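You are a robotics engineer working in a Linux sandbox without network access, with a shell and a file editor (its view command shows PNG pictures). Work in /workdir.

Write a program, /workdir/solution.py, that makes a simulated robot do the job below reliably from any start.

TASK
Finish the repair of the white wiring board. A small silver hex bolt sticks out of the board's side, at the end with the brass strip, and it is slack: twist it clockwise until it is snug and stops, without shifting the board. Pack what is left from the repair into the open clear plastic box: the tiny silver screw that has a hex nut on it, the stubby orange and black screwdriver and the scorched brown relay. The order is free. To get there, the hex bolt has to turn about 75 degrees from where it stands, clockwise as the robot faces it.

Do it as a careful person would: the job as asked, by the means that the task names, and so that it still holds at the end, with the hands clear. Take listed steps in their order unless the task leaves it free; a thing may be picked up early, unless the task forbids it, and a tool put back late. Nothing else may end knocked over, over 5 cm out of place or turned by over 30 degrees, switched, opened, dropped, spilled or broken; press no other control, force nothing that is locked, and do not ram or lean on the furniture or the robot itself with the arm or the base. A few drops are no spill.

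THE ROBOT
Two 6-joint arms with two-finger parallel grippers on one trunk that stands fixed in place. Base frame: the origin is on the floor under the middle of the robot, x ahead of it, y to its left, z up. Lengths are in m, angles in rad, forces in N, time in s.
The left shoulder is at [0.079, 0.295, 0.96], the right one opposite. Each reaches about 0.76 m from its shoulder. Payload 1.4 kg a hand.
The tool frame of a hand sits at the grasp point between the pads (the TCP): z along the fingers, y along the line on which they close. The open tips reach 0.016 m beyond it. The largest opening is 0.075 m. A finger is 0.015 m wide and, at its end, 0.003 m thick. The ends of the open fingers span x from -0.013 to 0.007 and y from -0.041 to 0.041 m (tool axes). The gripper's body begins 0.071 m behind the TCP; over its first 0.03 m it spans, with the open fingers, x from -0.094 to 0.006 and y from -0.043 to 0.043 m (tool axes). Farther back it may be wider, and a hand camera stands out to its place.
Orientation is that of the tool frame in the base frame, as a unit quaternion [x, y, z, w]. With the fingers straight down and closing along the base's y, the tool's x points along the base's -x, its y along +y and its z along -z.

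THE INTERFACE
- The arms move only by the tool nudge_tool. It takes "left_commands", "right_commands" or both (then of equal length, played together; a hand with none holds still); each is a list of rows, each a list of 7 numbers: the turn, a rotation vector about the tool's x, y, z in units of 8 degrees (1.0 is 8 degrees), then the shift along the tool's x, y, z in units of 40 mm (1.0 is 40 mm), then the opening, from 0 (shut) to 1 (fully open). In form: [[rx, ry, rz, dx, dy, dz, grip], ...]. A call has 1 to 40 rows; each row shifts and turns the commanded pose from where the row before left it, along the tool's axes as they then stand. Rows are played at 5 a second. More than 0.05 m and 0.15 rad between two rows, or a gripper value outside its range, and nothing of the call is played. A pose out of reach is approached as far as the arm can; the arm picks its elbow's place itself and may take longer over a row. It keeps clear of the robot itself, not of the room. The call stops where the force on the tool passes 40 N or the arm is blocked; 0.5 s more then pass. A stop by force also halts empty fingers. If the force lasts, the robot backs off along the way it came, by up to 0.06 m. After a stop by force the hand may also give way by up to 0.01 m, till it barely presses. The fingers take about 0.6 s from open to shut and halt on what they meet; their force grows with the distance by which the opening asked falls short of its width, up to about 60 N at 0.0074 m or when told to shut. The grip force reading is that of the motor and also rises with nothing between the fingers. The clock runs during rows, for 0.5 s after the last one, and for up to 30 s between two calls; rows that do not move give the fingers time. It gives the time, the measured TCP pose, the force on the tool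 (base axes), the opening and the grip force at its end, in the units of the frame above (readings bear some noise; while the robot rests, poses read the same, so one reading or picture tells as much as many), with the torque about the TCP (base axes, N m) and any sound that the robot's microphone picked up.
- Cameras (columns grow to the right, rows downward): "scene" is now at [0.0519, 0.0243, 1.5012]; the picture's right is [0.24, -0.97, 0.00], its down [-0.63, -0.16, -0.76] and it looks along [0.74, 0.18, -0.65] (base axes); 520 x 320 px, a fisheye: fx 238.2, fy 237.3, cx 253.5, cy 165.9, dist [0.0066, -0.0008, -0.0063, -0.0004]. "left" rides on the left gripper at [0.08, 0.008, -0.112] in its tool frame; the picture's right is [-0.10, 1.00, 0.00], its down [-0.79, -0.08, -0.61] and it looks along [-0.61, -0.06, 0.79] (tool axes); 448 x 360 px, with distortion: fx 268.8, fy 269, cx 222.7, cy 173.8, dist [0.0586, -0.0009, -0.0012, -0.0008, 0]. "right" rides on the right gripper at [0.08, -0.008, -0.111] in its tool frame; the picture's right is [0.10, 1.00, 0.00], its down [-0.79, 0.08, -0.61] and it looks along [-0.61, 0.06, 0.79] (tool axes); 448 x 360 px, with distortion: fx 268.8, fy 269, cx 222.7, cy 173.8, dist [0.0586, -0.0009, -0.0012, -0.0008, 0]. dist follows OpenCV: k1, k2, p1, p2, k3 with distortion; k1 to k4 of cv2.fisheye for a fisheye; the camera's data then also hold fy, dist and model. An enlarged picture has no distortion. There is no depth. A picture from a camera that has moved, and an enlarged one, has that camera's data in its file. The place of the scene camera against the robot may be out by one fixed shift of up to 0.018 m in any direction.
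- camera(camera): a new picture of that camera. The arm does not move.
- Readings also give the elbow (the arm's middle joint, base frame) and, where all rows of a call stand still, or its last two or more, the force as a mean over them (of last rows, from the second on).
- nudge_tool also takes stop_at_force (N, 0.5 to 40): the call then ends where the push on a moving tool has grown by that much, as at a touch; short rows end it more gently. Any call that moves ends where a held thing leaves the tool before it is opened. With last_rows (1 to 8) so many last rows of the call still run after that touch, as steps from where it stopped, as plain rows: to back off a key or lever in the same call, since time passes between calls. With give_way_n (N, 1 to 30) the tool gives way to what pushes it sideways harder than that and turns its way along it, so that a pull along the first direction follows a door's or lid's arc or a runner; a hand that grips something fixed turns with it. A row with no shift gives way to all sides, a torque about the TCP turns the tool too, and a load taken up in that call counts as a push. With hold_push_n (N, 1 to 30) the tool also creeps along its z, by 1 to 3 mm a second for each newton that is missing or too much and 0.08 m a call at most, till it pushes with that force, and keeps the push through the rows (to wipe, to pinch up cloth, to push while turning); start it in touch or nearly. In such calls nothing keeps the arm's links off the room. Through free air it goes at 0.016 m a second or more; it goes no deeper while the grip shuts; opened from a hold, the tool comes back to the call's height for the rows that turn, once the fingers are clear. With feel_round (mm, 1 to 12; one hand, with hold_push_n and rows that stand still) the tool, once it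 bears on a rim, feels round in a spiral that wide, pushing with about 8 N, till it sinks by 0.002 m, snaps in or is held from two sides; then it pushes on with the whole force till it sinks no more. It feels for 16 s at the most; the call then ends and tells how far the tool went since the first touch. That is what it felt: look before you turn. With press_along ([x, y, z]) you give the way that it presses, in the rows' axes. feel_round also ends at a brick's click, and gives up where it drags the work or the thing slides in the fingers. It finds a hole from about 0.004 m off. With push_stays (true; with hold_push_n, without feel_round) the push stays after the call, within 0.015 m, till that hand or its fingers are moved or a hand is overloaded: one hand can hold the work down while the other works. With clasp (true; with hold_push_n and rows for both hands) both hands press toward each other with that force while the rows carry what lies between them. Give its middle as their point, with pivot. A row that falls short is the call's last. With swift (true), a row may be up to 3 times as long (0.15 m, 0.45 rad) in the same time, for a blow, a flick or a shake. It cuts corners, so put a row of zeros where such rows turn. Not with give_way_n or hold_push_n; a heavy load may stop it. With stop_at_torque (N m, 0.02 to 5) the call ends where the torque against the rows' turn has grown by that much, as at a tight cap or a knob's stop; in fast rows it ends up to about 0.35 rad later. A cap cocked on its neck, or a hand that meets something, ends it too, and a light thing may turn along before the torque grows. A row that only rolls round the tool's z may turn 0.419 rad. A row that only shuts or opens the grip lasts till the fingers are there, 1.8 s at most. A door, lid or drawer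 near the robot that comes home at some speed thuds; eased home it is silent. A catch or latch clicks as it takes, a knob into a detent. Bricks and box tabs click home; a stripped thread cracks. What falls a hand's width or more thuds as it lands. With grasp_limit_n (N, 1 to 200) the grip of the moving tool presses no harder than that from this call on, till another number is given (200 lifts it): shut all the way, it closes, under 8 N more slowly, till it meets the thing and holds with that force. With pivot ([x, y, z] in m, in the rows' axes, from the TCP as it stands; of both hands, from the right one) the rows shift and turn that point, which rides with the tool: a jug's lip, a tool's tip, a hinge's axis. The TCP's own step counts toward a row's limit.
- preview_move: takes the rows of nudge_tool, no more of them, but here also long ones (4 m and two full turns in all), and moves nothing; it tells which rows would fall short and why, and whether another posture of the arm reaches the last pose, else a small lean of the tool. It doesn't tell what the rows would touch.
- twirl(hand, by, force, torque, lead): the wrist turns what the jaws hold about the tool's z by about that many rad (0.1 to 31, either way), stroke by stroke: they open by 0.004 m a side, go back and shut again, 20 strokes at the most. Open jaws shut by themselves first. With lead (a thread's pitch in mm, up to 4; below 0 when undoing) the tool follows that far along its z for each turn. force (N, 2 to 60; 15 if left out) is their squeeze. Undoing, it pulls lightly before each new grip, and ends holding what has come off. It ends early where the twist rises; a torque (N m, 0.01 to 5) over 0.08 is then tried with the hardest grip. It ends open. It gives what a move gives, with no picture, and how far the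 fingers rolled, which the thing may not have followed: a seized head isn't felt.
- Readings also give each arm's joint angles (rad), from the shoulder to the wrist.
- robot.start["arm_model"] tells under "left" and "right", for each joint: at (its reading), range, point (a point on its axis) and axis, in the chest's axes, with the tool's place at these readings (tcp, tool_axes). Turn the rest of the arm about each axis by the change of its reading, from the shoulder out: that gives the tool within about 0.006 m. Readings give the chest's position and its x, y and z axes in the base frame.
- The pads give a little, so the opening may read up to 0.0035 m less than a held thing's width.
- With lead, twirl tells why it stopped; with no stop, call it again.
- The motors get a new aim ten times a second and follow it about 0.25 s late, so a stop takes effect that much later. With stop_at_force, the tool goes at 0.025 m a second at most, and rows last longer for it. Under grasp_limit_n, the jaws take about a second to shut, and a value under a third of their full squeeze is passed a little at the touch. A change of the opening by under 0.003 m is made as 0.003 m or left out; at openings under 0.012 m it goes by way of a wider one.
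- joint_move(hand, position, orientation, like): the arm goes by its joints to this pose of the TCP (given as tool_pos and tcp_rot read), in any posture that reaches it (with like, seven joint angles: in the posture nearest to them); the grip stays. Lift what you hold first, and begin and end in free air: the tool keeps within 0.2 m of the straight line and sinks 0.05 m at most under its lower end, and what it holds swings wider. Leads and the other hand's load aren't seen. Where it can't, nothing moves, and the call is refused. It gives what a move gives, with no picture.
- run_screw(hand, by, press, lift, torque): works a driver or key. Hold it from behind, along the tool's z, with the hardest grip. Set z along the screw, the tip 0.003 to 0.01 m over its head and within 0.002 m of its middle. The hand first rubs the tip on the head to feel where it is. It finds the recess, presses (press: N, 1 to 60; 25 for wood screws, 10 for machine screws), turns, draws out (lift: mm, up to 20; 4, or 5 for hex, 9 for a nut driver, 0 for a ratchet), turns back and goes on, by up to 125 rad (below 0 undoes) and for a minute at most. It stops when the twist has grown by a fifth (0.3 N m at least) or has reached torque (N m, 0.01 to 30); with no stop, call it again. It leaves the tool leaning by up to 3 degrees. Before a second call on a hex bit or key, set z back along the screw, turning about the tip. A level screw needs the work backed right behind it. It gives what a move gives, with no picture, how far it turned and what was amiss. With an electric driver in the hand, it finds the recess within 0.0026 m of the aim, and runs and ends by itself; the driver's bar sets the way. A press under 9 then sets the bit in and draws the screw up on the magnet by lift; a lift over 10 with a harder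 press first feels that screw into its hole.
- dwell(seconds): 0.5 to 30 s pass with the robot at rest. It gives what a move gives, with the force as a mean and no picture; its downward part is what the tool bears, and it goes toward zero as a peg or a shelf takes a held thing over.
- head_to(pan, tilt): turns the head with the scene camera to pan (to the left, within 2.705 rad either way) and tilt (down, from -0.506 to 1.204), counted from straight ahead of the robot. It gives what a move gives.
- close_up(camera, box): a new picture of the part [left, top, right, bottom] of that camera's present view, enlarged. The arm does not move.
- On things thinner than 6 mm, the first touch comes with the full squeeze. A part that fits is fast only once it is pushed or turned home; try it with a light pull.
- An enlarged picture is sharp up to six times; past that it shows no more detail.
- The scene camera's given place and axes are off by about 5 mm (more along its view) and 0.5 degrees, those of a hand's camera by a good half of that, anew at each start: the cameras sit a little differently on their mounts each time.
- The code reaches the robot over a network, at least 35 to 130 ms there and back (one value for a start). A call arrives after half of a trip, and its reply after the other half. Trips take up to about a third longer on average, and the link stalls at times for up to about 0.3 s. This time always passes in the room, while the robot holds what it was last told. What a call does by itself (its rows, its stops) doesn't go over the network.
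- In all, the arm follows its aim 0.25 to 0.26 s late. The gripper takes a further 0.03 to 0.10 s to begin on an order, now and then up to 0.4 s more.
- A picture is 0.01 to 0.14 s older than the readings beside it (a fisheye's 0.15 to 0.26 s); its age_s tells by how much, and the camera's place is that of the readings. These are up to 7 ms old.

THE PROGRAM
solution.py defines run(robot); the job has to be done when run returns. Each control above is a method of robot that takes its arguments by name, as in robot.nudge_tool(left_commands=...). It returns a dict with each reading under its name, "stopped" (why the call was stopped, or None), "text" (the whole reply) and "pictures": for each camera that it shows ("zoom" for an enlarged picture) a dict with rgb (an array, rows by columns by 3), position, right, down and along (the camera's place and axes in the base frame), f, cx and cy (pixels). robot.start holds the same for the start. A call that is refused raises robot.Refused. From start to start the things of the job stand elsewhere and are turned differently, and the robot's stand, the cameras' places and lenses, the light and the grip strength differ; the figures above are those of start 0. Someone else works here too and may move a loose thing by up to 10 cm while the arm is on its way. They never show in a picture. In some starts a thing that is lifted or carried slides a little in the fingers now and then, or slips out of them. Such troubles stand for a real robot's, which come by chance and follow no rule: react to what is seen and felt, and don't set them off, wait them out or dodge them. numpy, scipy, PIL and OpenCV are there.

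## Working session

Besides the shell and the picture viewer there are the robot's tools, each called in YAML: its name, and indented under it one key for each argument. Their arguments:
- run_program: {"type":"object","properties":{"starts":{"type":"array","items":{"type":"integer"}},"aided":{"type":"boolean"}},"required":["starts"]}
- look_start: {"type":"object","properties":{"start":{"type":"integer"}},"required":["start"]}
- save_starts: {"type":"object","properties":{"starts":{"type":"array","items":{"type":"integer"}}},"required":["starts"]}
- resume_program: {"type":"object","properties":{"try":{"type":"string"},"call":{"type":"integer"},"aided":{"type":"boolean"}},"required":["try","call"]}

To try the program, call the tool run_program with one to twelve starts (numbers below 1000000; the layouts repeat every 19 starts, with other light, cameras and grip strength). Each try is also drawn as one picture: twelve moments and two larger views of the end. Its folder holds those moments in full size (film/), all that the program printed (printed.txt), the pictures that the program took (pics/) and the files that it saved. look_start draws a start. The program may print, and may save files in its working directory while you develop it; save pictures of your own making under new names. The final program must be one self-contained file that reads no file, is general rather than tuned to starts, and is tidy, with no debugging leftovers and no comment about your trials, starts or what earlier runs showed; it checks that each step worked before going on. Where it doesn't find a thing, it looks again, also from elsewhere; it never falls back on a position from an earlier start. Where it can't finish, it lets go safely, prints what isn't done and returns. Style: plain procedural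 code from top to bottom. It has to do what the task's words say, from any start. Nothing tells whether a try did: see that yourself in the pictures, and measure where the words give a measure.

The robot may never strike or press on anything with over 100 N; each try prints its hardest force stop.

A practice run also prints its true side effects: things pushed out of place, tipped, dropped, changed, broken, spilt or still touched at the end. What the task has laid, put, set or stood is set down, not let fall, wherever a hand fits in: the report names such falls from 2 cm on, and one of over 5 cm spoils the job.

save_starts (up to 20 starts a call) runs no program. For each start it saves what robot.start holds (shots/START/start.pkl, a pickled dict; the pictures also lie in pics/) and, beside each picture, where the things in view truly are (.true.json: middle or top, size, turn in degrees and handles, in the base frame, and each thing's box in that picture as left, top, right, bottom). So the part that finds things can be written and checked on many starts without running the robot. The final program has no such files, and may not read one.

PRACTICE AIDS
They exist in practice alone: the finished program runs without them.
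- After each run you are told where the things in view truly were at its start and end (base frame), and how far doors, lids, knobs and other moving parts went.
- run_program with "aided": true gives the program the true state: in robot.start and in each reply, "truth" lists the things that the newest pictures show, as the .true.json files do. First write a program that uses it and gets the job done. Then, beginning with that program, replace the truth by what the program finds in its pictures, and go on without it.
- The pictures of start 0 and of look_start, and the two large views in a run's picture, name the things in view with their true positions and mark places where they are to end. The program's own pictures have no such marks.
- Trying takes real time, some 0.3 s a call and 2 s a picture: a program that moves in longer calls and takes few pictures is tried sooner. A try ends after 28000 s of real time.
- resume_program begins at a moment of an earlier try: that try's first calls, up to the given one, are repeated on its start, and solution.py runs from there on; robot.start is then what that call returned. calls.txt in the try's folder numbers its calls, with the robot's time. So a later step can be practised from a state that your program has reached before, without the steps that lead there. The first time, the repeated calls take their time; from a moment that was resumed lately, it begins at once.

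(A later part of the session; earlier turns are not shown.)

```bash
cd /workdir && wc -l p*.py solution.py dev.py && ls runs | tail -12
```

```text
   146 p1_base.py
   184 p2_plan.py
   121 p3_pic.py
    66 p4_bolt_see.py
    59 p4_old.py
   179 p5_see.py
   271 p5b_things.py
   148 p6_pack.py
   272 p6b_do.py
   158 p7_bolt.py
    32 p8_run.py
  1640 solution.py
    63 dev.py
  3339 total
014_start14
014_start16
014_start9
015_start11
015_start14
015_start2
016_start12
016_start15
016_start18
016_start5
016_start6
016_start7
```

```bash
cd /workdir && cat p1_base.py p2_plan.py p3_pic.py
```

```text
"""Tighten the hex bolt of the wiring board and pack the leftovers into the clear box."""
import cv2
import numpy as np
from scipy import ndimage, optimize
from scipy.spatial.transform import Rotation

UP = np.array([0.0, 0.0, 1.0])
DOWNWARD = np.diag([-1.0, 1.0, -1.0])
SIDE = {"left": 1, "right": -1}
FULL_OPENING = 0.075
TIP = 0.016

# The arm: link lengths, and the ranges of bearing, shoulder, elbow bend, wrist pitch, wrist yaw and roll.
UPPER_ARM, FOREARM, WRIST, WRIST_RADIUS = 0.264, 0.2522, 0.074, 0.042
WRIST_IN_TOOL = np.array([-0.0435, 0.0, -0.1665])
JOINT_LOW = np.array([-2.5, -1.53, -1.0, -1.535, -1.535, -2.059])
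JOINT_HIGH = np.array([2.5, 2.059, 2.81, 1.535, 1.535, 2.059])

# By how much a joint's command has to lead it against friction and sag: backward, forward, and at the most.
LEAD_BACK = np.array([-0.002, -0.014, -0.003, -0.005, -0.003, -0.003])
LEAD_FORTH = np.array([0.001, 0.008, 0.003, 0.002, 0.003, 0.003])
LEAD_MOST = np.array([0.012, 0.035, 0.035, 0.025, 0.015, 0.015])


class Failed(Exception):
    """A step did not work out."""


# ---------------------------------------------------------------- geometry

def turn(vector):
    return Rotation.from_rotvec(vector).as_matrix()


def turn_vector(matrix):
    return Rotation.from_matrix(matrix).as_rotvec()


def heading(yaw):
    return np.array([np.cos(yaw), np.sin(yaw), 0.0])


def wrapped(angle, period, low):
    return (angle - low) % period + low


def attitude(yaw, pitch, slope):
    """Tool axes with the fingers leaning toward yaw by pitch and the closing line sloping by slope."""
    angles = np.stack(np.broadcast_arrays(yaw, slope, -np.asarray(pitch)), -1)
    return Rotation.from_euler("ZXY", angles).as_matrix() @ DOWNWARD


def shoulder(hand):
    return np.array([0.06, 0.3 * SIDE[hand], 0.96])


def joints_of(hand, pos, axes):
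    """Joint angles for tool poses, and how far the two long links have to span."""
    wrist = pos + axes @ WRIST_IN_TOOL - shoulder(hand)
    bearing = np.arctan2(wrist[..., 1], wrist[..., 0])
    local = turn(-bearing[..., None] * UP) @ axes
    pitch = np.arctan2(local[..., 0, 2], local[..., 2, 2]) % (2 * np.pi)
    out = np.hypot(wrist[..., 0], wrist[..., 1]) - 0.02 - WRIST * np.sin(pitch)
    rise = wrist[..., 2] - WRIST * np.cos(pitch)
    span = np.hypot(out, rise)
    bend = np.arccos(np.clip((span ** 2 - UPPER_ARM ** 2 - FOREARM ** 2) / (2 * UPPER_ARM * FOREARM), -1, 1))
    lean = np.arctan2(out, rise) - np.arctan2(FOREARM * np.sin(bend), UPPER_ARM + FOREARM * np.cos(bend))
    yaw = -np.arcsin(np.clip(local[..., 1, 2], -1, 1))
    roll = np.arctan2(local[..., 1, 0], local[..., 1, 1])
    return np.stack([bearing, lean, bend + 0.24, pitch - lean - bend - 0.24, yaw, roll], -1), span


def poses_of(hand, joints):
    """Tool poses for rows of joint angles."""
    bearing, lean, elbow, wrist, yaw, roll = joints.T
    fore, pitch = lean + elbow - 0.24, lean + elbow + wrist
    out = 0.02 + UPPER_ARM * np.sin(lean) + FOREARM * np.sin(fore) + WRIST * np.sin(pitch)
    rise = UPPER_ARM * np.cos(lean) + FOREARM * np.cos(fore) + WRIST * np.cos(pitch)
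    axes = turn(bearing[:, None] * UP) @ Rotation.from_euler("YXZ", np.c_[pitch, yaw, roll]).as_matrix()
    pos = shoulder(hand) + np.c_[out * np.cos(bearing), out * np.sin(bearing), rise] - axes @ WRIST_IN_TOOL
    return pos, axes


# ---------------------------------------------------------------- moving

def read_pose(job, hand):
    reply = job["reply"]
    return np.array(reply[hand + "_tool_pos"]), Rotation.from_quat(reply[hand + "_tcp_rot"]).as_matrix()


def true_pose(job, hand):
    """The tool's pose in the frame of the table map, by the error that was last measured."""
    pos, axes = read_pose(job, hand)
    shift, twist = job["error"][hand]
    return pos + shift, axes @ twist


def as_read(job, hand, pos, axes):
    """What the arm has to read for the tool to be truly at this pose."""
    shift, twist = job["error"][hand]
    return pos - shift, axes @ twist.T


def steer(job, hand, poses, step, rest=0, **options):
    """Leads the hand's command through these poses, lets it rest for some rows, and keeps track of it."""
    pos, axes = job["command"][hand]
    grip = job["opening"][hand] / FULL_OPENING
    rows = []
    for goal, goal_axes in poses:
        twist = turn_vector(axes.T @ goal_axes)
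        count = int(max(np.linalg.norm(goal - pos) / step, np.linalg.norm(twist) / (3 * step))) + 1
        for i in range(count):
            shift = (axes @ turn(twist * i / count)).T @ (goal - pos) / count
            rows.append([*(twist / count / np.radians(8)).tolist(), *(shift / 0.04).tolist(), grip])
        pos, axes = goal, goal_axes
    rows += [[0, 0, 0, 0, 0, 0, grip]] * rest
    job["command"][hand] = pos, axes
    for first in range(0, len(rows), 40):
        job["reply"] = reply = job["robot"].nudge_tool(**{hand + "_commands": rows[first:first + 40]}, **options)
        if reply["stopped"] or any("out of reach" in key for key in reply):
            job["command"][hand] = read_pose(job, hand)
        if reply["stopped"] or any("out of reach" in key for key in reply) and rows[first + 40:]:
            raise Failed("the %s hand was stopped: %s" % (hand, reply["stopped"] or "out of reach"))


def move(job, hand, pos, axes, within=0.003, tries=3, step=0.02):
    """Goes straight to a true pose, with each joint's command leading it by what its friction takes."""
    goal, goal_axes = as_read(job, hand, pos, axes)
    wanted = joints_of(hand, goal, goal_axes)[0]
    for _ in range(tries):
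        now = joints_of(hand, *read_pose(job, hand))[0]
        lead = np.clip(joints_of(hand, *job["command"][hand])[0] - now, -LEAD_MOST, LEAD_MOST)
        lead = np.where(wanted - now > 0.004, np.maximum(lead, LEAD_FORTH), lead)
        lead = np.where(wanted - now < -0.004, np.minimum(lead, LEAD_BACK), lead)
        steer(job, hand, zip(*poses_of(hand, (wanted + lead)[None])), step, rest=3)
        at, at_axes = read_pose(job, hand)
        note_move(job, hand, goal, wanted, now, lead)
        if np.linalg.norm(at - goal) < within and np.linalg.norm(turn_vector(at_axes.T @ goal_axes)) < 0.04:
            break


def set_opening(job, hand, width, **options):
    """Opens or shuts the fingers; gives the opening that they reach."""
    job["opening"][hand] = float(np.clip(width, 0, FULL_OPENING))
    steer(job, hand, [], 0, rest=2, **options)
    return job["reply"][hand + "_grip_width"]
# ---------------------------------------------------------------- keeping clear

# A finger's outline: height along the tool's z, the x of its sloping edge, and its thickness.
FINGER = [(0.016, -0.004, 0.003), (0.006, -0.014, 0.0045), (-0.004, -0.023, 0.006), (-0.014, -0.033, 0.0075),
          (-0.024, -0.043, 0.012), (-0.033, -0.052, 0.015), (-0.042, -0.065, 0.017), (-0.055, -0.09, 0.021),
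          (-0.07, -0.094, 0.021)]
PLATE = (np.array([0.0, 0.0, 0.825]), 0.0, np.array([0.16, 0.42, 0.025]))
BOX_HALF, BOX_HEIGHT, BOX_CORNER = np.array([0.081, 0.045]), 0.061, 0.024
BOX_FLOOR_HALF, BOX_LIP, BOX_BOTTOM = np.array([0.069, 0.033]), 0.005, 0.003
TABLE, CLUTTER_HEIGHT = 0.705, 0.06
NO_LOAD = np.zeros((0, 3))
MAP_CORNER, MAP_CELL, MAP_SHAPE = np.array([0.05, -0.65]), 0.001, (1050, 1500)


def finger_points(opening):
    return np.array([[x, side * (opening / 2 + thick), z] for z, back, thick in FINGER
                     for x in (0.006, back / 2, back) for side in (-1, 1)])


def body_points(hand):
    """Points on the gripper's body, the camera and its boom."""
    body = [[x, y, z] for x in (-0.094, -0.044, 0.006) for y in (-0.043, 0.0, 0.043) for z in (-0.075, -0.1)]
    camera = [[0.088 + x, 0.009 * SIDE[hand] + y, -0.122 + z] for y in (-0.015, 0.015)
              for x, z in ((-0.019, 0), (0.019, 0), (0, -0.019), (0, 0.019))]
    boom = [[x, 0.005 * SIDE[hand], -0.113] for x in (0.015, 0.035, 0.055)]
    motor = [[-0.0435 + x, y, -0.17] for x, y in ((-0.035, 0), (0.035, 0), (0, -0.035), (0, 0.035))]
    return np.array(body + camera + boom + motor)


def placed(points, pos, axes):
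    return pos[..., None, :] + points @ np.swapaxes(axes, -1, -2)


def outside(*gaps):
    """Signed distance from a solid, given the signed gaps along its square axes."""
    return np.sqrt(sum(np.maximum(gap, 0) ** 2 for gap in gaps)) + np.minimum(np.maximum.reduce(gaps), 0)


def block_distance(points, block):
    centre, yaw, half = block
    x, y, z = (points[..., i] - centre[i] for i in range(3))
    along, across = x * np.cos(yaw) + y * np.sin(yaw), y * np.cos(yaw) - x * np.sin(yaw)
    return outside(np.abs(along) - half[0], np.abs(across) - half[1], np.abs(z) - half[2])


def board_blocks(job):
    """The table, the board, its brass strip and its fittings, as seen from the bolt's head."""
    head, yaw = job["board"]
    spans = [((0.02, 1.0), (-0.45, 1.2), (-0.06, -0.009)), ((0.0175, 0.42), (-0.23, 0.02), (-0.009, 0.009)),
             ((0.032, 0.048), (-0.23, 0.012), (0, 0.023)), ((0.055, 0.42), (-0.23, -0.01), (0, 0.04)),
             ((0.055, 0.42), (-0.22, -0.038), (0, 0.076)), ((0.16, 0.38), (0, 0.06), (0, 0.035))]
    return [(head + turn(yaw * UP) @ np.mean(span, 1), yaw, np.diff(span)[:, 0] / 2) for span in spans]


def bolt_block(job):
    head, yaw = job["board"]
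    return head + 0.008 * heading(yaw), yaw, np.array([0.01, 0.006, 0.006])


def box_block(job):
    centre, yaw = job["box"]
    return centre + UP * BOX_HEIGHT / 2, yaw, np.append(BOX_HALF, BOX_HEIGHT / 2)


def blocks_of(thing):
    """A block round each part of a thing."""
    spans = [(points.min(0), points.max(0)) for points, _ in thing["shape"]]
    return [(laid((low + high)[None] / 2, thing["place"][None])[0, 0], thing["place"][2], (high - low) / 2)
            for low, high in spans]


def known_blocks(job, but=None):
    things = [block for name, thing in job["things"].items() if name != but for block in blocks_of(thing)]
    return board_blocks(job) + [bolt_block(job), box_block(job)] + things if "box" in job else []


def map_cells(points):
    cells = np.clip(np.round((points[..., :2] - MAP_CORNER) / MAP_CELL).astype(int), 0, np.array(MAP_SHAPE) - 1)
    return cells[..., 0], cells[..., 1]


def room_distance(job, hand, points, blocks):
    """Distance of points from the blocks, the robot's own plate and the other things on the table."""
    low, high = points.reshape(-1, 3).min(0), points.reshape(-1, 3).max(0)
    gaps = [block_distance(points, block) for block in blocks
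            if np.linalg.norm(block[0] - np.clip(block[0], low, high)) < np.linalg.norm(block[2]) + 0.05]
    gaps.append(block_distance(points - job["error"][hand][0], PLATE))
    beside = job["clutter"][map_cells(points)]
    gaps.append(outside(beside, points[..., 2] - TABLE - CLUTTER_HEIGHT - np.clip(-beside, 0, CLUTTER_HEIGHT)))
    return np.minimum.reduce(gaps).min(-1)


def pit_distance(job, points):
    """Distance of points from the walls of the box, for points that belong inside or above it."""
    centre, yaw = job["box"]
    local = (points - centre) @ turn(yaw * UP)
    rise = np.clip(local[..., 2:] / BOX_HEIGHT, 0, 1)
    gaps = np.abs(local[..., :2]) - BOX_FLOOR_HALF - rise * (BOX_HALF - BOX_LIP - BOX_FLOOR_HALF) + 0.015
    return outside(0.015 - outside(gaps[..., 0], gaps[..., 1]), local[..., 2] - BOX_HEIGHT)


def shortfall(value, wanted):
    """Zero where the value is as large as wanted, one where it is zero, and growing fast beyond."""
    return np.maximum(1 - value / wanted, 0) ** 2


def arm_cost(job, hand, pos, axes):
    """Grows as true poses come near the ends of the arm's reach and joints, or bring the wrist to the plate."""
    pos, axes = as_read(job, hand, pos, axes)
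    joints, span = joints_of(hand, pos, axes)
    slack, room = UPPER_ARM + FOREARM - span, np.minimum(joints - JOINT_LOW, JOINT_HIGH - joints).min(-1)
    wrist = block_distance(pos + axes @ WRIST_IN_TOOL, PLATE) - WRIST_RADIUS
    return (0.5 * shortfall(slack, 0.03) + 4 * shortfall(slack, 0.004) + 4 * shortfall(room, 0.15)
            + 4 * shortfall(wrist, 0.015))


def search(cost, low, high, rng, count=2500, rounds=7):
    """Finds a low value of cost(rows of parameters) by sampling ever closer round the best ones."""
    low, high = np.array(low, float), np.array(high, float)
    pool = rng.uniform(low, high, (count, len(low)))
    values = cost(pool)
    for i in range(rounds):
        best = np.argsort(values)[:max(24 >> i, 3)]
        spread = (high - low) * 0.12 * 0.68 ** i
        fresh = np.clip(rng.normal(pool[rng.choice(best, count // 6)], spread), low, high)
        pool, values = np.r_[pool[best], fresh], np.r_[values[best], cost(fresh)]
    return pool[values.argmin()], values.min()


def evolve(cost, bounds, rng):
    """Finds a low value of cost(rows of parameters) where there are many parameters."""
    found = optimize.differential_evolution(lambda columns: cost(columns.T), bounds, strategy="randtobest1bin",
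                                            maxiter=110, popsize=11, tol=0.003, recombination=0.85, seed=rng,
                                            polish=False, updating="deferred", vectorized=True)
    return found.x, found.fun


def plan_way(job, hand, pos, axes):
    """Read poses of a bowed way in joint space to a true pose, clear of everything known."""
    first, last = joints_of(hand, *read_pose(job, hand))[0], joints_of(hand, *as_read(job, hand, pos, axes))[0]
    points = np.r_[finger_points(job["opening"][hand]), body_points(hand), job["load"][hand]]
    blocks = known_blocks(job)
    shift, twist = job["error"][hand]
    waves = np.arange(1, 8)

    def way(bows, count):
        phase = np.linspace(0, np.pi, count)[:, None]
        shapes = np.sin(phase) * np.sin(waves * phase) / waves ** 1.5
        return first + (0.5 - 0.5 * np.cos(phase)) * (last - first) + shapes @ bows.reshape(-1, 6), shapes

    def judge(joints):
        at, at_axes = poses_of(hand, joints)
        gap = room_distance(job, hand, placed(points, at + shift, at_axes @ twist), blocks)
        return gap, arm_cost(job, hand, at + shift, at_axes @ twist)

    def cost(bows):
        joints, shapes = way(bows, 44)
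        gap, strain = judge((joints + 0.003 * np.eye(7, 6, -1)[:, None]).reshape(-1, 6))
        parts = (shortfall(gap, 0.035) + 4 * shortfall(gap, 0.013) + strain).reshape(7, -1)
        total = 1 + parts[0].sum() + bows @ bows
        return np.log(total), ((shapes.T @ (parts[1:] - parts[0]).T).ravel() / 0.003 + 2 * bows) / total

    for attempt in range(25):
        bows = job["rng"].normal(0, min(0.15 * attempt, 0.6), 6 * len(waves))
        bows = optimize.minimize(cost, bows, jac=True, method="L-BFGS-B", options={"maxfun": 120, "ftol": 3e-4}).x
        joints = way(bows, 400)[0]
        gap, strain = judge(joints)
        if gap.min() > min(gap[0], gap[-1], 0.012) - 0.003 and strain.max() < max(strain[0], strain[-1]) + 2:
            note('way', attempt, gap.min() * 1000, strain.max(), np.abs(np.diff(joints, axis=0)).sum(0))
            return poses_of(hand, joints)
    raise Failed("no clear way for the %s hand" % hand)


def travel(job, hand, pos, axes, step=0.03):
    """Takes the hand to a true pose round whatever is in the way."""
    at, at_axes = plan_way(job, hand, pos, axes)
    length = np.maximum(np.linalg.norm(np.diff(at, axis=0), axis=1),
                        np.linalg.norm(turn_vector(at_axes[1:] @ at_axes[:-1].swapaxes(1, 2)), axis=1) / 3)
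    ease = np.minimum(np.cumsum(length), np.cumsum(length[::-1])[::-1])
    count = np.cumsum(length / np.minimum(0.008 + 0.3 * ease, 0.8 * step))
    marks = np.r_[np.nonzero(np.diff(np.floor(count)))[0] + 1, -1]
    steer(job, hand, zip(at[marks], at_axes[marks]), step, rest=2)


# ---------------------------------------------------------------- pictures

# The outline of a finger's straight edge near its tip, as thickness and height.
FINGER_OUTLINE = np.array([[0.0, 0.002], [0.0, 0.0153], [0.0026, 0.016], [0.0075, -0.0105], [0.0135, -0.024]])


def view_of(picture):
    return {"rgb": picture["rgb"].astype(np.float32), "pos": np.array(picture["position"]), "f": picture["f"],
            "axes": np.c_[picture["right"], picture["down"], picture["along"]],
            "centre": np.array([picture["cx"], picture["cy"]])}


def posed(view, pos, axes):
    """The view of a hand's camera with the tool at this pose."""
    return {**view, "pos": pos + axes @ view["pos"], "axes": axes @ view["axes"]}


def project(view, points):
    local = (points - view["pos"]) @ view["axes"]
    return local[..., :2] / np.maximum(local[..., 2:], 0.001) * view["f"] + view["centre"]


def rays(view, pixels):
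    return np.insert((pixels - view["centre"]) / view["f"], 2, 1.0, -1) @ view["axes"].T


def on_level(view, pixels, height):
    """Where the rays of these pixels meet a level plane."""
    way = rays(view, pixels)
    return view["pos"] + way * (height - view["pos"][2]) / np.minimum(way[..., 2:], -0.01)


def sample(image, pixels):
    flat = pixels.reshape(-1, pixels.shape[-2], 2).astype(np.float32)
    return cv2.remap(image, flat, None, cv2.INTER_LINEAR).reshape(pixels.shape[:-1] + image.shape[2:])


def blur(image, sigma):
    return cv2.GaussianBlur(image.astype(np.float32), (0, 0), sigma)


def disc(size):
    return cv2.getStructuringElement(cv2.MORPH_ELLIPSE, (size, size))


def grow(mask, size):
    return cv2.dilate(mask.astype(np.uint8), disc(size)) > 0


def along_outline(corners, count):
    """Points along each side of a plane outline, and the unit vectors across it."""
    sides = np.diff(corners, axis=0)
    points = corners[:-1, None] + sides[:, None] * np.linspace(0.1, 0.9, count)[:, None]
    across = sides[:, ::-1] * [1, -1] / np.linalg.norm(sides, axis=1, keepdims=True)
    return points.reshape(-1, 2), np.repeat(across, count, 0)


def contrast(view, image, points, across):
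    """How much a picture changes across each of these points."""
    change = sample(image, project(view, points + across)) - sample(image, project(view, points - across))
    return np.linalg.norm(change, axis=-1)


def take(job, camera, middle, width):
    """An enlarged picture round a pixel of the camera's present view."""
    size, span = ((520, 320), (width, width)) if camera == "scene" else ((448, 360), (width, 0.8 * width))
    corner = np.clip(np.array(middle) - np.array(span) / 2, 0, np.array(size) - span)
    box = np.round(np.r_[corner, corner + span]).astype(int).tolist()
    return view_of(job["robot"].close_up(camera=camera, box=box)["pictures"]["zoom"])


def look(job, hand, point=None, width=448):
    """A picture from a hand's camera, aimed at a point, and placed where the hand is believed to be."""
    eye = posed(job["eye"][hand], *true_pose(job, hand))
    middle = eye["centre"] if point is None else project(eye, point)
    return {**take(job, hand, middle, width), "pos": eye["pos"], "axes": eye["axes"]}


def fit_mount(views, openings, rng):
    """How far a camera sits off its given place, from the finger tips in its pictures; and how sure that is."""
    flat, across = along_outline(FINGER_OUTLINE, 7)

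    def cost(shifts, reach):
        total = 0
        for view, opening in zip(views, openings):
            image = blur(np.log(view["rgb"] + 20), 1500 * reach)
            for side in (-1, 1):
                points = np.c_[np.full(len(flat), 0.006), side * (flat[:, 0] + opening / 2), flat[:, 1]]
                step = np.c_[np.zeros(len(flat)), side * across[:, 0], across[:, 1]] * reach
                total += np.tanh(contrast(view, image, points - shifts[:, None], step) / 0.6).mean(1)
        return -total / (2 * len(views))

    rough = search(lambda shifts: cost(shifts, 0.0009), [-0.016] * 3, [0.016] * 3, rng, 12000)[0]
    shift, value = search(lambda shifts: cost(shifts, 0.0004), rough - 0.002, rough + 0.002, rng)
    return shift, -value


def park(job, hand):
    """Takes the hand to the robot's side, out of the scene camera's way."""
    yaw = 2.0 * SIDE[hand]
    travel(job, hand, shoulder(hand) + 0.33 * heading(yaw) + 0.03 * UP, attitude(yaw, 0.0, 0.0), step=0.045)


def set_up_hand(job, hand):
    """Measures where a hand's camera sits against its finger tips, with the light room behind them."""
    start = job["robot"].start
    pos, axes = read_pose({"reply": start}, hand)
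    eye = posed(view_of(start["pictures"][hand]), -axes.T @ pos, axes.T)
    for bearing in (0.2, 0.9, 1.6):
        yaw = bearing * SIDE[hand]
        travel(job, hand, shoulder(hand) + 0.38 * heading(yaw) + 0.1 * UP, attitude(yaw, 1.05, 0.0), step=0.045)
        views, openings = [], []
        for width in (0.07, 0.03):
            openings.append(set_opening(job, hand, width))
            views.append({**take(job, hand, (226, 150), 200), "pos": eye["pos"], "axes": eye["axes"]})
        shift, sureness = fit_mount(views, openings, job["rng"])
        note('mount', hand, shift * 1000, sureness)
        if sureness > 0.6:
            job["eye"][hand] = {**eye, "pos": eye["pos"] + shift}
            return
    raise Failed("the %s camera does not show its finger tips" % hand)
```

```bash
cd /workdir && cat p4_bolt_see.py p5_see.py p7_bolt.py
```

```text
# ---------------------------------------------------------------- seeing the bolt

HEAD_WIDTH, HEAD_FACE, HEAD_CHAMFER, HEAD_THICKNESS = 0.01, 0.0087, 0.0006, 0.004
BOARD_SIDE, BOARD_LEFT, BOARD_THICKNESS = 0.0175, 0.02, 0.018
SIXTH = np.pi / 3


def clockwise(yaw, angles):
    """Unit vectors square to the bolt: level and to the left at angle zero, then round clockwise."""
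    angles = np.asarray(angles)[..., None]
    return np.cos(angles) * heading(yaw + np.pi / 2) + np.sin(angles) * UP


def find_hexagon(view, guess, yaw, reach, rng):
    """The middle of the bolt's head near a guess, the angle of its flats, and how clearly all six of them show."""
    way = (guess - view["pos"]) / np.linalg.norm(guess - view["pos"])
    frame = np.array([clockwise(yaw, 0), clockwise(yaw, np.pi / 2), way])
    sides = np.repeat(np.arange(6) * SIXTH, 4)
    slant = np.tile([-0.45, -0.15, 0.15, 0.45], 6)[:, None]
    light = np.log(view["rgb"] + 20)
    tints = blur(light[..., 1:2] - light[..., ::2], 2.0)
    image = np.dstack([blur(light.mean(2), 1.0), 2 * tints])

    def ring(rows, width, sunk=0.0):
        middle = (guess + rows[:, :3] @ frame + heading(yaw) * (sunk - HEAD_THICKNESS / 2))[:, None]
        outline = clockwise(yaw, rows[:, 3:] + sides) + slant * clockwise(yaw, rows[:, 3:] + sides + np.pi / 2)
        return sample(image, project(view, middle + outline * width / 2))

    def unlike(first, second, scale=0.25):
        return np.tanh(np.linalg.norm(first - second, axis=-1) / scale)

    def evenness(rows):
        core, inner, outer = (ring(rows, width) for width in (0.4 * HEAD_FACE, 0.8 * HEAD_FACE, 1.2 * HEAD_WIDTH))
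        colour = core.mean(1, keepdims=True)
        greener = np.tanh((colour - outer)[..., 2] / 0.2)
        return (unlike(core, colour) + unlike(inner, colour) - unlike(outer, colour) - 0.3 * greener).mean(1)

    def edges(rows, gap):
        return np.array([unlike(ring(rows, width - gap, sunk), ring(rows, width + gap, sunk), 0.1 + 300 * gap)
                         for width, sunk in ((HEAD_FACE, 0.0), (HEAD_WIDTH, HEAD_CHAMFER))])

    def blurredness(rows, gap):
        inner = ring(rows, HEAD_FACE - 0.0005 - gap)
        return unlike(inner, inner.mean(1, keepdims=True)).mean(1) - edges(rows, gap).mean((0, 2))

    span = np.array([reach, reach, 0.012 + reach / 2, SIXTH])
    best = search(evenness, -span, span, rng, int(3000 + 2e7 * reach ** 2))[0]
    for gap, span in ((0.0005, [0.0015, 0.0015, 0.025, SIXTH / 2]), (0.00015, [0.0004, 0.0004, 0.007, 0.1])):
        best = search(lambda rows: blurredness(rows, gap), best - span, best + span, rng, 4000)[0]
    inner = ring(best[None], 0.85 * HEAD_FACE)
    flats = np.sort(edges(best[None], 0.0005).max(0).reshape(6, -1).mean(1))
    return guess + best[:3] @ frame, best[3], flats[:3].mean() - unlike(inner, inner.mean(1)).mean()


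def board_slope(view, head, yaw, rng):
    """The angle at which the board's lower edge shows beside the bolt."""
    image = blur(np.log(view["rgb"].mean(2) + 20), 1.2)
    lengths = np.linspace(-0.04, 0.012, 40)[:, None]

    def cost(rows):
        down = clockwise(yaw, rows[:, :1] - np.pi / 2)
        points = head + BOARD_SIDE * heading(yaw) + rows[:, 1:, None] * down + lengths * clockwise(yaw, rows[:, :1])
        above, below = (sample(image, project(view, points + down * gap)) for gap in (-0.0004, 0.0004))
        return -np.tanh(np.where(above * below > 0, above - below, 0)).mean(1)

    return search(cost, [-0.2, 0.004], [0.2, 0.014], rng)[0][0]
# ---------------------------------------------------------------- the table and the board

BOARD_SIZE = np.array([0.4, 0.25])


def level_view(eye, corner, shape, height=TABLE):
    """A camera that looks straight down from the eye and shows a level plane cell by cell, x down and y across."""
    return {"pos": eye, "axes": np.array([[0.0, 1, 0], [1, 0, 0], [0, 0, -1]]), "f": (eye[2] - height) / MAP_CELL,
            "centre": (eye[:2] - corner)[::-1] / MAP_CELL, "rgb": np.zeros((*shape, 3), np.float32),
            "seen": np.zeros(shape, bool)}


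def warp(image, view, onto):
    """An image of one view as another from the same place would show it."""
    def matrix(v):
        return np.array([[v["f"], 0, v["centre"][0]], [0, v["f"], v["centre"][1]], [0, 0, 1]]) @ v["axes"].T
    return cv2.warpPerspective(image.astype(np.float32), matrix(onto) @ np.linalg.inv(matrix(view)),
                               onto["seen"].shape[::-1])


def evened(top):
    """The view with the light evened out, so that the dark table top is a grey of brightness one all over."""
    rgb, seen = top["rgb"][::6, ::6], top["seen"][::6, ::6]
    grey, light = rgb.mean(2), np.log(rgb + 0.5)
    dull = seen & (np.ptp(rgb, axis=2) < 0.35 * grey + 4) & (grey > 6)
    usual = np.median(light[dull & (grey < 1.6 * np.percentile(grey[dull], 35))], axis=0)
    level = np.zeros_like(light)
    for _ in range(4):
        weight = (dull & (np.abs((light - usual - level).mean(2)) < 0.4))[..., None].repeat(3, 2)
        level = blur(weight * (light - usual), 9) / (blur(weight, 9) + 0.01)
    return {**top, "rgb": top["rgb"] / cv2.resize(np.exp(usual + level), top["seen"].shape[::-1])}


def stitch(views):
    """One view from above out of several from the same place, with the table at a brightness of one."""
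    top = level_view(views[0]["pos"], MAP_CORNER, MAP_SHAPE)
    for view in views:
        rgb, seen = warp(view["rgb"], view, top), warp(np.ones(view["rgb"].shape[:2]), view, top) > 0.999
        both = seen & top["seen"] & (np.abs(rgb.mean(2) - 70) < 55)
        gain = np.median(top["rgb"][both].sum(1) / rgb[both].sum(1)) if both.sum() > 300 else 1.0
        top["rgb"][seen & ~top["seen"]] = gain * rgb[seen & ~top["seen"]]
        top["seen"] |= seen
    return evened(top)


def hues(rgb):
    """How warm each pixel is, and where between red (0) and yellow (1)."""
    red, green, blue = np.moveaxis(blur(rgb, 0.8), -1, 0)
    return (red - blue) / (red + blue + 0.3), (green - blue) / np.maximum(red - blue, 0.05)


def laid(points, places):
    """Points of a thing for rows of places (x, y, yaw) on the table."""
    return placed(points, np.insert(places[:, :2], 2, TABLE, 1), turn(places[:, 2:3] * UP))


def find_board(top, rng):
    """The board's place (its bolt's x and y, its yaw), and how far off the camera's height is by its size."""
    near, left = BOARD_SIDE, BOARD_LEFT
    far, right = near + BOARD_SIZE[0], left - BOARD_SIZE[1]
    flat, across = along_outline(np.array([[near, left], [near, right], [far, right], [far, left], [near, left]]), 25)
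    edge, outward = np.insert(flat, 2, BOARD_THICKNESS, 1), np.insert(across, 2, 0.0, 1)
    brass = np.linspace([0.04, 0.0, 0.03], [0.04, -0.21, 0.03], 10)
    rail = np.linspace([0.09, -0.045, 0.04], [0.26, -0.045, 0.04], 8)
    light = np.log(top["rgb"] + 0.3)
    warmth, hue = hues(top["rgb"])
    pale = (light[..., 2] > 1.0) & (warmth < 0.03)
    yellow = (warmth > 0.15) & (hue > 0.5) & grow(pale, 21)
    parts = [(blur(pale, 5), (edge - 0.009 * outward)[::2]), (blur(yellow, 5), brass),
             (blur(top["seen"] & (light[..., 2] < 0.7), 5), np.r_[(edge + 0.018 * outward)[25::3], rail])]

    def rough(places):
        return -sum(sample(image, project(top, laid(points, places))).mean(1) for image, points in parts)

    place, value = min((search(rough, [0.2, -0.5, yaw - 0.4], [0.8, 0.4, yaw + 0.4], rng, 9000)
                        for yaw in np.linspace(-1.2, 1.2, 5)), key=lambda found: found[1])
    note('board', -value)
    if value > -1.6:
        raise Failed("the wiring board is not in the picture")
    facing = ((top["pos"] - laid(edge, place[None])[0]) * (outward @ turn(place[2] * UP).T)).sum(1) > 0
    edge[facing, 2] = 0.0
    image = blur(light[..., 2] + 1.5 * (light[..., 2] - light[..., 0]), 1.0)

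    def fine(rows):
        inner, outer = (sample(image, project(top, laid(edge + gap * outward, rows) - rows[:, 3:, None] * UP))
                        for gap in (-0.001, 0.001))
        return -np.tanh(inner - outer).mean(1)

    span = np.array([0.012, 0.012, 0.03, 0.035])
    best = min((search(fine, np.append(place, 0) - span, np.append(place, 0) + span, rng, 6000, 10) for _ in range(3)),
               key=lambda found: found[1])[0]
    return best[:3], best[3]


def standing_out(top):
    """Where something other than the bare table shows, and where the gaps between its slats do."""
    light = np.log(blur(top["rgb"].mean(2), 0.7) + 0.15)
    ground = cv2.medianBlur(np.clip(60 * light + 120, 0, 255).astype(np.uint8), 15) / 60 - 2
    tint = np.ptp(cv2.medianBlur(top["rgb"], 5), axis=2) / np.exp(light)
    things = cv2.morphologyEx(((light > 0.95) | ((tint > 0.45) & (light > -0.3))).astype(np.uint8), cv2.MORPH_OPEN,
                              disc(7)) > 0
    return things, (np.abs(light - ground) > 0.3) & ~grow(things | ~top["seen"], 13)


# ---------------------------------------------------------------- where a hand truly is

def hidden(job, hand, view):
    """The part of a hand camera's picture that shows the gripper, what it holds, or the robot's plate."""
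    pos, axes = true_pose(job, hand)
    fingers = finger_points(job["reply"][hand + "_grip_width"] + 0.0)
    inner = fingers * [1, 0, 1] + np.sign(fingers) * [0, 1, 0] * job["reply"][hand + "_grip_width"] / 2
    solids = [np.r_[fingers, inner][np.r_[fingers, inner][:, 1] * side > 0] for side in (-1, 1)]
    solids += [np.array([[x, y, z] for x in (-0.1, 0.006) for y in (-0.075, 0.075) for z in (-0.058, -0.12)]),
               job["load"][hand]]
    mask = np.zeros(view["rgb"].shape[:2], np.uint8)
    for solid in filter(len, solids):
        cv2.fillConvexPoly(mask, cv2.convexHull(project(view, placed(solid, pos, axes)).astype(np.int32)), 1)
    return grow(mask, 13)


def from_above(job, hand, view, height=TABLE):
    """A hand camera's picture turned to look straight down, without the parts that don't show the table."""
    reach = min(2.6 * (view["pos"][2] - height), 0.42)
    top = level_view(view["pos"], view["pos"][:2] - reach, (int(2 * reach / MAP_CELL),) * 2, height)
    cells = spots_of(top, height) - view["pos"]
    top["seen"] = ((warp(~hidden(job, hand, view), view, top) > 0.999) & (cells @ view["axes"][:, 2] > 0.02)
                   & (np.linalg.norm(cells[..., :2], axis=-1) < reach))
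    top["seen"] &= ~behind_plate(job, hand, view["pos"], cells + view["pos"])
    top["rgb"] = warp(view["rgb"], view, top)
    return evened(top)


def behind_plate(job, hand, eye, points):
    """Whether the robot's plate lies between an eye and points below it."""
    centre, _, half = PLATE
    shift = job["error"][hand][0]
    covered = False
    for level in (centre[2] + half[2], centre[2] - half[2]):
        part = (eye[..., 2:] - level - shift[2]) / (eye - points)[..., 2:]
        crossing = (eye + part * (points - eye) - shift)[..., :2]
        covered = covered | ((np.abs(crossing) < half[:2] + 0.012).all(-1) & (part[..., 0] > 0))
    return covered


def locate(job, hand, view, doubt):
    """Sets the hand's error so that the table's gaps in its picture lie on those of the map; gives the view."""
    top = from_above(job, hand, view)
    spots = spots_of(top)[standing_out(top)[1]][::3]
    spots = spots[job["bare"][map_cells(spots)]]
    if len(spots) < 100:
        return None
    spots = job["rng"].choice(spots, 500)
    hub = spots.mean(0)
    (pos, axes), (read, read_axes) = true_pose(job, hand), read_pose(job, hand)

    def moved(changes, point):
        return hub + changes[:, :3] + turn(changes[:, 3:]) @ (point - hub)

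    def cost(changes, lines, count):
        eye, way = moved(changes, view["pos"])[:, None], (spots[:count] - view["pos"]) @ turn(-changes[:, 3:])
        cells = ((eye + way * (TABLE - eye[..., 2:]) / way[..., 2:])[..., :2] - MAP_CORNER) / MAP_CELL
        jump = (((moved(changes, pos) - pos) / doubt) ** 2).sum(1)
        twist = turn_vector(turn(changes[:, 3:]) @ axes @ read_axes.T)
        return 0.01 * (jump + (twist ** 2).sum(1) / 0.07 ** 2) - sample(lines, cells[..., ::-1]).mean(1)

    span = np.r_[np.full(3, 2 * doubt + 0.005), 0.14, 0.14, 0.12]
    found = []
    for _ in range(3):
        best = search(lambda changes: cost(changes, job["lines"][0], 150), -span, span, job["rng"], 7000)[0]
        near = np.array([0.006, 0.006, 0.005, 0.03, 0.03, 0.02])
        found.append(search(lambda changes: cost(changes, job["lines"][1], 500), best - near, best + near,
                            job["rng"], 1800, 12))
    best, value = min(found, key=lambda one: one[1])
    note('locate', np.array([-v for _, v in found]) * 100, (moved(best[None], pos)[0] - read) * 1000,
         np.degrees(turn_vector(turn(best[3:]) @ axes @ read_axes.T)))
    if value > -0.3:
        return None
    job["error"][hand] = moved(best[None], pos)[0] - read, read_axes.T @ turn(best[3:]) @ axes
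    return {**view, "pos": moved(best[None], view["pos"])[0], "axes": turn(best[3:]) @ view["axes"]}
# ---------------------------------------------------------------- the bolt

BOLT_IN_TOOL = np.array([-0.001, 0.0, 0.007])
BOLT_TURN, SWING_RANGE = np.radians(75), np.radians(72)
STROKE, LEAD_IN = np.radians(16), np.radians(7)
BOLT_OPENING, ARRIVAL_OPENING, BOLT_STAND_OFF = 0.03, 0.05, 0.016


def bolt_pose(job, pitch, swing, back=0.0):
    """The tool's pose with the head between the finger tips, or drawn back along the bolt."""
    head, yaw = job["board"]
    axes = attitude(yaw, pitch, swing)
    return head - back * heading(yaw) - axes @ BOLT_IN_TOOL, axes


def plan_swing(job):
    """The tool's pitch, the start of its range of swing round the bolt, and the best swing to arrive with."""
    blocks = board_blocks(job) + [box_block(job)]

    def strain(pitch, swing, back, opening, room):
        pos, axes = bolt_pose(job, pitch, swing, back)
        fingers = room_distance(job, "right", placed(finger_points(opening), pos, axes), blocks)
        body = room_distance(job, "right", placed(body_points("right"), pos, axes), blocks)
        return arm_cost(job, "right", pos, axes) + 4 * shortfall(fingers, 0.008) + 4 * shortfall(body, room)

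    def cost(rows):
        pitch, low, part = rows.T
        total = sum(strain(pitch, low + SWING_RANGE * share / 5, 0.0, BOLT_OPENING, 0.016) for share in range(6))
        total += strain(pitch, low + SWING_RANGE * part, BOLT_STAND_OFF, ARRIVAL_OPENING, 0.045)
        return total + (pitch - 0.8) ** 2 + 0.2 * (low + SWING_RANGE / 2) ** 2 + 0.05 * (part - 0.5) ** 2

    (pitch, low, part), value = search(cost, [0.5, -1.35, 0.0], [1.0, 0.0, 1.0], job["rng"], 600)
    note('swing plan', np.degrees([pitch, low, low + SWING_RANGE * part]), value)
    return pitch, low, low + SWING_RANGE * part


def see_bolt(job):
    """Looks at the head and corrects the hand's place by it; gives the angle of the flats and the board's."""
    head, yaw = job["board"]
    guess = head
    for reach in (0.008, 0.022, 0.008, 0.035, 0.008):
        view = look(job, "right", guess, 66 + 3000 * reach)
        seen, flats, sureness = find_hexagon(view, guess, yaw, reach, job["rng"])
        (reach > 0.01 or sureness < 0.5 or np.linalg.norm(head - seen) > 0.006) and note('bolt seen', reach, (head - seen) * 1000, sureness)
        if reach < 0.01 and sureness > 0.36:
            shift, twist = job["error"]["right"]
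            job["error"]["right"] = shift + head - seen, twist
            return flats, board_slope(view, seen, yaw, job["rng"])
        guess = seen if reach > 0.01 else head
    raise Failed("the bolt's head is not in the hand camera's picture")


def hand_on_bolt(job):
    """The hand's swing round the bolt, and how far it has to shift to have the head between its tips."""
    pos, axes = true_pose(job, "right")
    head, yaw = job["board"]
    return np.arctan2(axes[2, 1], axes[:, 1] @ clockwise(yaw, 0)), head - pos - axes @ BOLT_IN_TOOL


def swing_round(job, pitch, swings, first=np.zeros(3), last=np.zeros(3)):
    """Swings the hand round the bolt through these angles, short of the head by an offset that runs from first to last.

    Each joint's command leads it by the lag that it showed when it last moved that way with the fingers open.
    """
    marks = [hand_on_bolt(job)[0], *swings]
    path = np.concatenate([np.linspace(a, b, int(abs(b - a) / 0.05) + 3)[1:] for a, b in zip(marks, marks[1:])])
    pos, axes = bolt_pose(job, pitch, path)
    wanted = joints_of("right", *as_read(job, "right", pos - np.linspace(first, last, len(path) + 1)[1:], axes))[0]
    forth = np.diff(wanted, axis=0, prepend=[joints_of("right", *read_pose(job, "right"))[0]]) > 0
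    steer(job, "right", zip(*poses_of("right", wanted + np.where(forth, *job["leads"]))), 0.04, rest=3)
    if job["opening"]["right"]:
        lag = joints_of("right", *job["command"]["right"])[0] - joints_of("right", *read_pose(job, "right"))[0]
        job["leads"] = np.where([forth[-1], ~forth[-1]], np.clip(lag, -0.04, 0.04), job["leads"])


def rehearse(job, pitch, start):
    """Goes through a stroke with open fingers till they stay centred on the head; gives the offsets for the stroke."""
    end, offsets = start + STROKE, {}
    errors = dict.fromkeys((end, start), job["error"]["right"])
    for attempt in range(7):
        for swing in errors:
            job["error"]["right"] = errors[swing]
            swing_round(job, pitch, [start - LEAD_IN, swing])
            see_bolt(job)
            errors[swing], offsets[swing] = job["error"]["right"], hand_on_bolt(job)[1]
        aside = abs(offsets[start] @ true_pose(job, "right")[1][:, 1])
        note_rehearsal(job, list(offsets.values()), [e[0] for e in errors.values()], aside)
        worst = max(aside, np.linalg.norm(offsets[start]) / 2.5, np.linalg.norm(offsets[end]) / 4)
        if worst < 0.0012 + 0.0004 * attempt:
            return offsets[start], offsets[start] + errors[end][0] - errors[start][0]
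    raise Failed("the fingers do not stay centred on the bolt")


def measure_turn(job):
    """Looks at the head; gives the angle of its flats and by how much it has turned since the last time."""
    flats, slope = see_bolt(job)
    gain = wrapped(flats - slope - job.get("flats", flats - slope), SIXTH, -SIXTH / 4)
    job["flats"], job["turned"] = flats - slope, job["turned"] + gain
    return flats, gain


def ratchet(job, pitch, low):
    """Turns the bolt in short strokes, so as not to drag the board, till it no longer follows the fingers."""
    flats, stalls = measure_turn(job)[0], 0
    for _ in range(14):
        parallel = wrapped(flats, SIXTH, low + LEAD_IN - 0.2)
        start = max(parallel, low + LEAD_IN)
        first, last = rehearse(job, pitch, start)
        stroke = min(max(BOLT_TURN - job["turned"] - start + parallel, 0) + 0.11, STROKE)
        set_opening(job, "right", 0.0, grasp_limit_n=22 + 15 * stalls)
        gripped = 0.004 < job["reply"]["right_grip_width"] < 0.014
        if gripped:
            swing_round(job, pitch, [start + stroke], first, first + (last - first) * stroke / STROKE)
        set_opening(job, "right", BOLT_OPENING)
        flats, gain = measure_turn(job)
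        note_bolt(job, hand_on_bolt(job)[0], flats, stroke, gain, job["turned"], hand_on_bolt(job)[1])
        stalls += gripped and gain < 0.035
        if gripped and gain < 0.035 and (job["turned"] > BOLT_TURN - 0.1 or stalls == 3):
            job["snug"] = job["turned"] > BOLT_TURN - 0.25
            return
    raise Failed("the bolt has not come to its stop")


def turn_bolt(job):
    """Takes the right hand to the bolt, turns it till it stops, and draws back the same way."""
    pitch, low, swing = plan_swing(job)
    before, axes = bolt_pose(job, pitch, swing, BOLT_STAND_OFF)
    above = before + [max(0.38 - before[0], 0.0), 0.0, 0.1]
    job["leads"] = np.array([LEAD_FORTH, LEAD_BACK])
    set_opening(job, "right", ARRIVAL_OPENING)
    travel(job, "right", above, axes)
    try:
        travel(job, "right", before, axes, step=0.015)
        see_bolt(job)
        move(job, "right", before, axes, tries=2)
        set_opening(job, "right", BOLT_OPENING)
        move(job, "right", *bolt_pose(job, pitch, swing, 0.003), tries=1)
        ratchet(job, pitch, low)
    finally:
        set_opening(job, "right", BOLT_OPENING)
        swing_round(job, pitch, [swing], hand_on_bolt(job)[1], 0.008 * heading(job["board"][1]))
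        move(job, "right", before, axes, tries=2)
        travel(job, "right", above, axes, step=0.015)


def tighten_bolt(job):
    """Turns the bolt, starting from what the left hand has learnt about the map, and tries again if need be."""
    job["error"]["right"] = job["error"]["left"][0], np.eye(3)
    for _ in range(3):
        survey(job)
        job.setdefault("board before", job["board"])
        try:
            turn_bolt(job)
        except Failed as trouble:
            print("Trying again, as", trouble)
        park(job, "right")
        if job["snug"]:
            break
```

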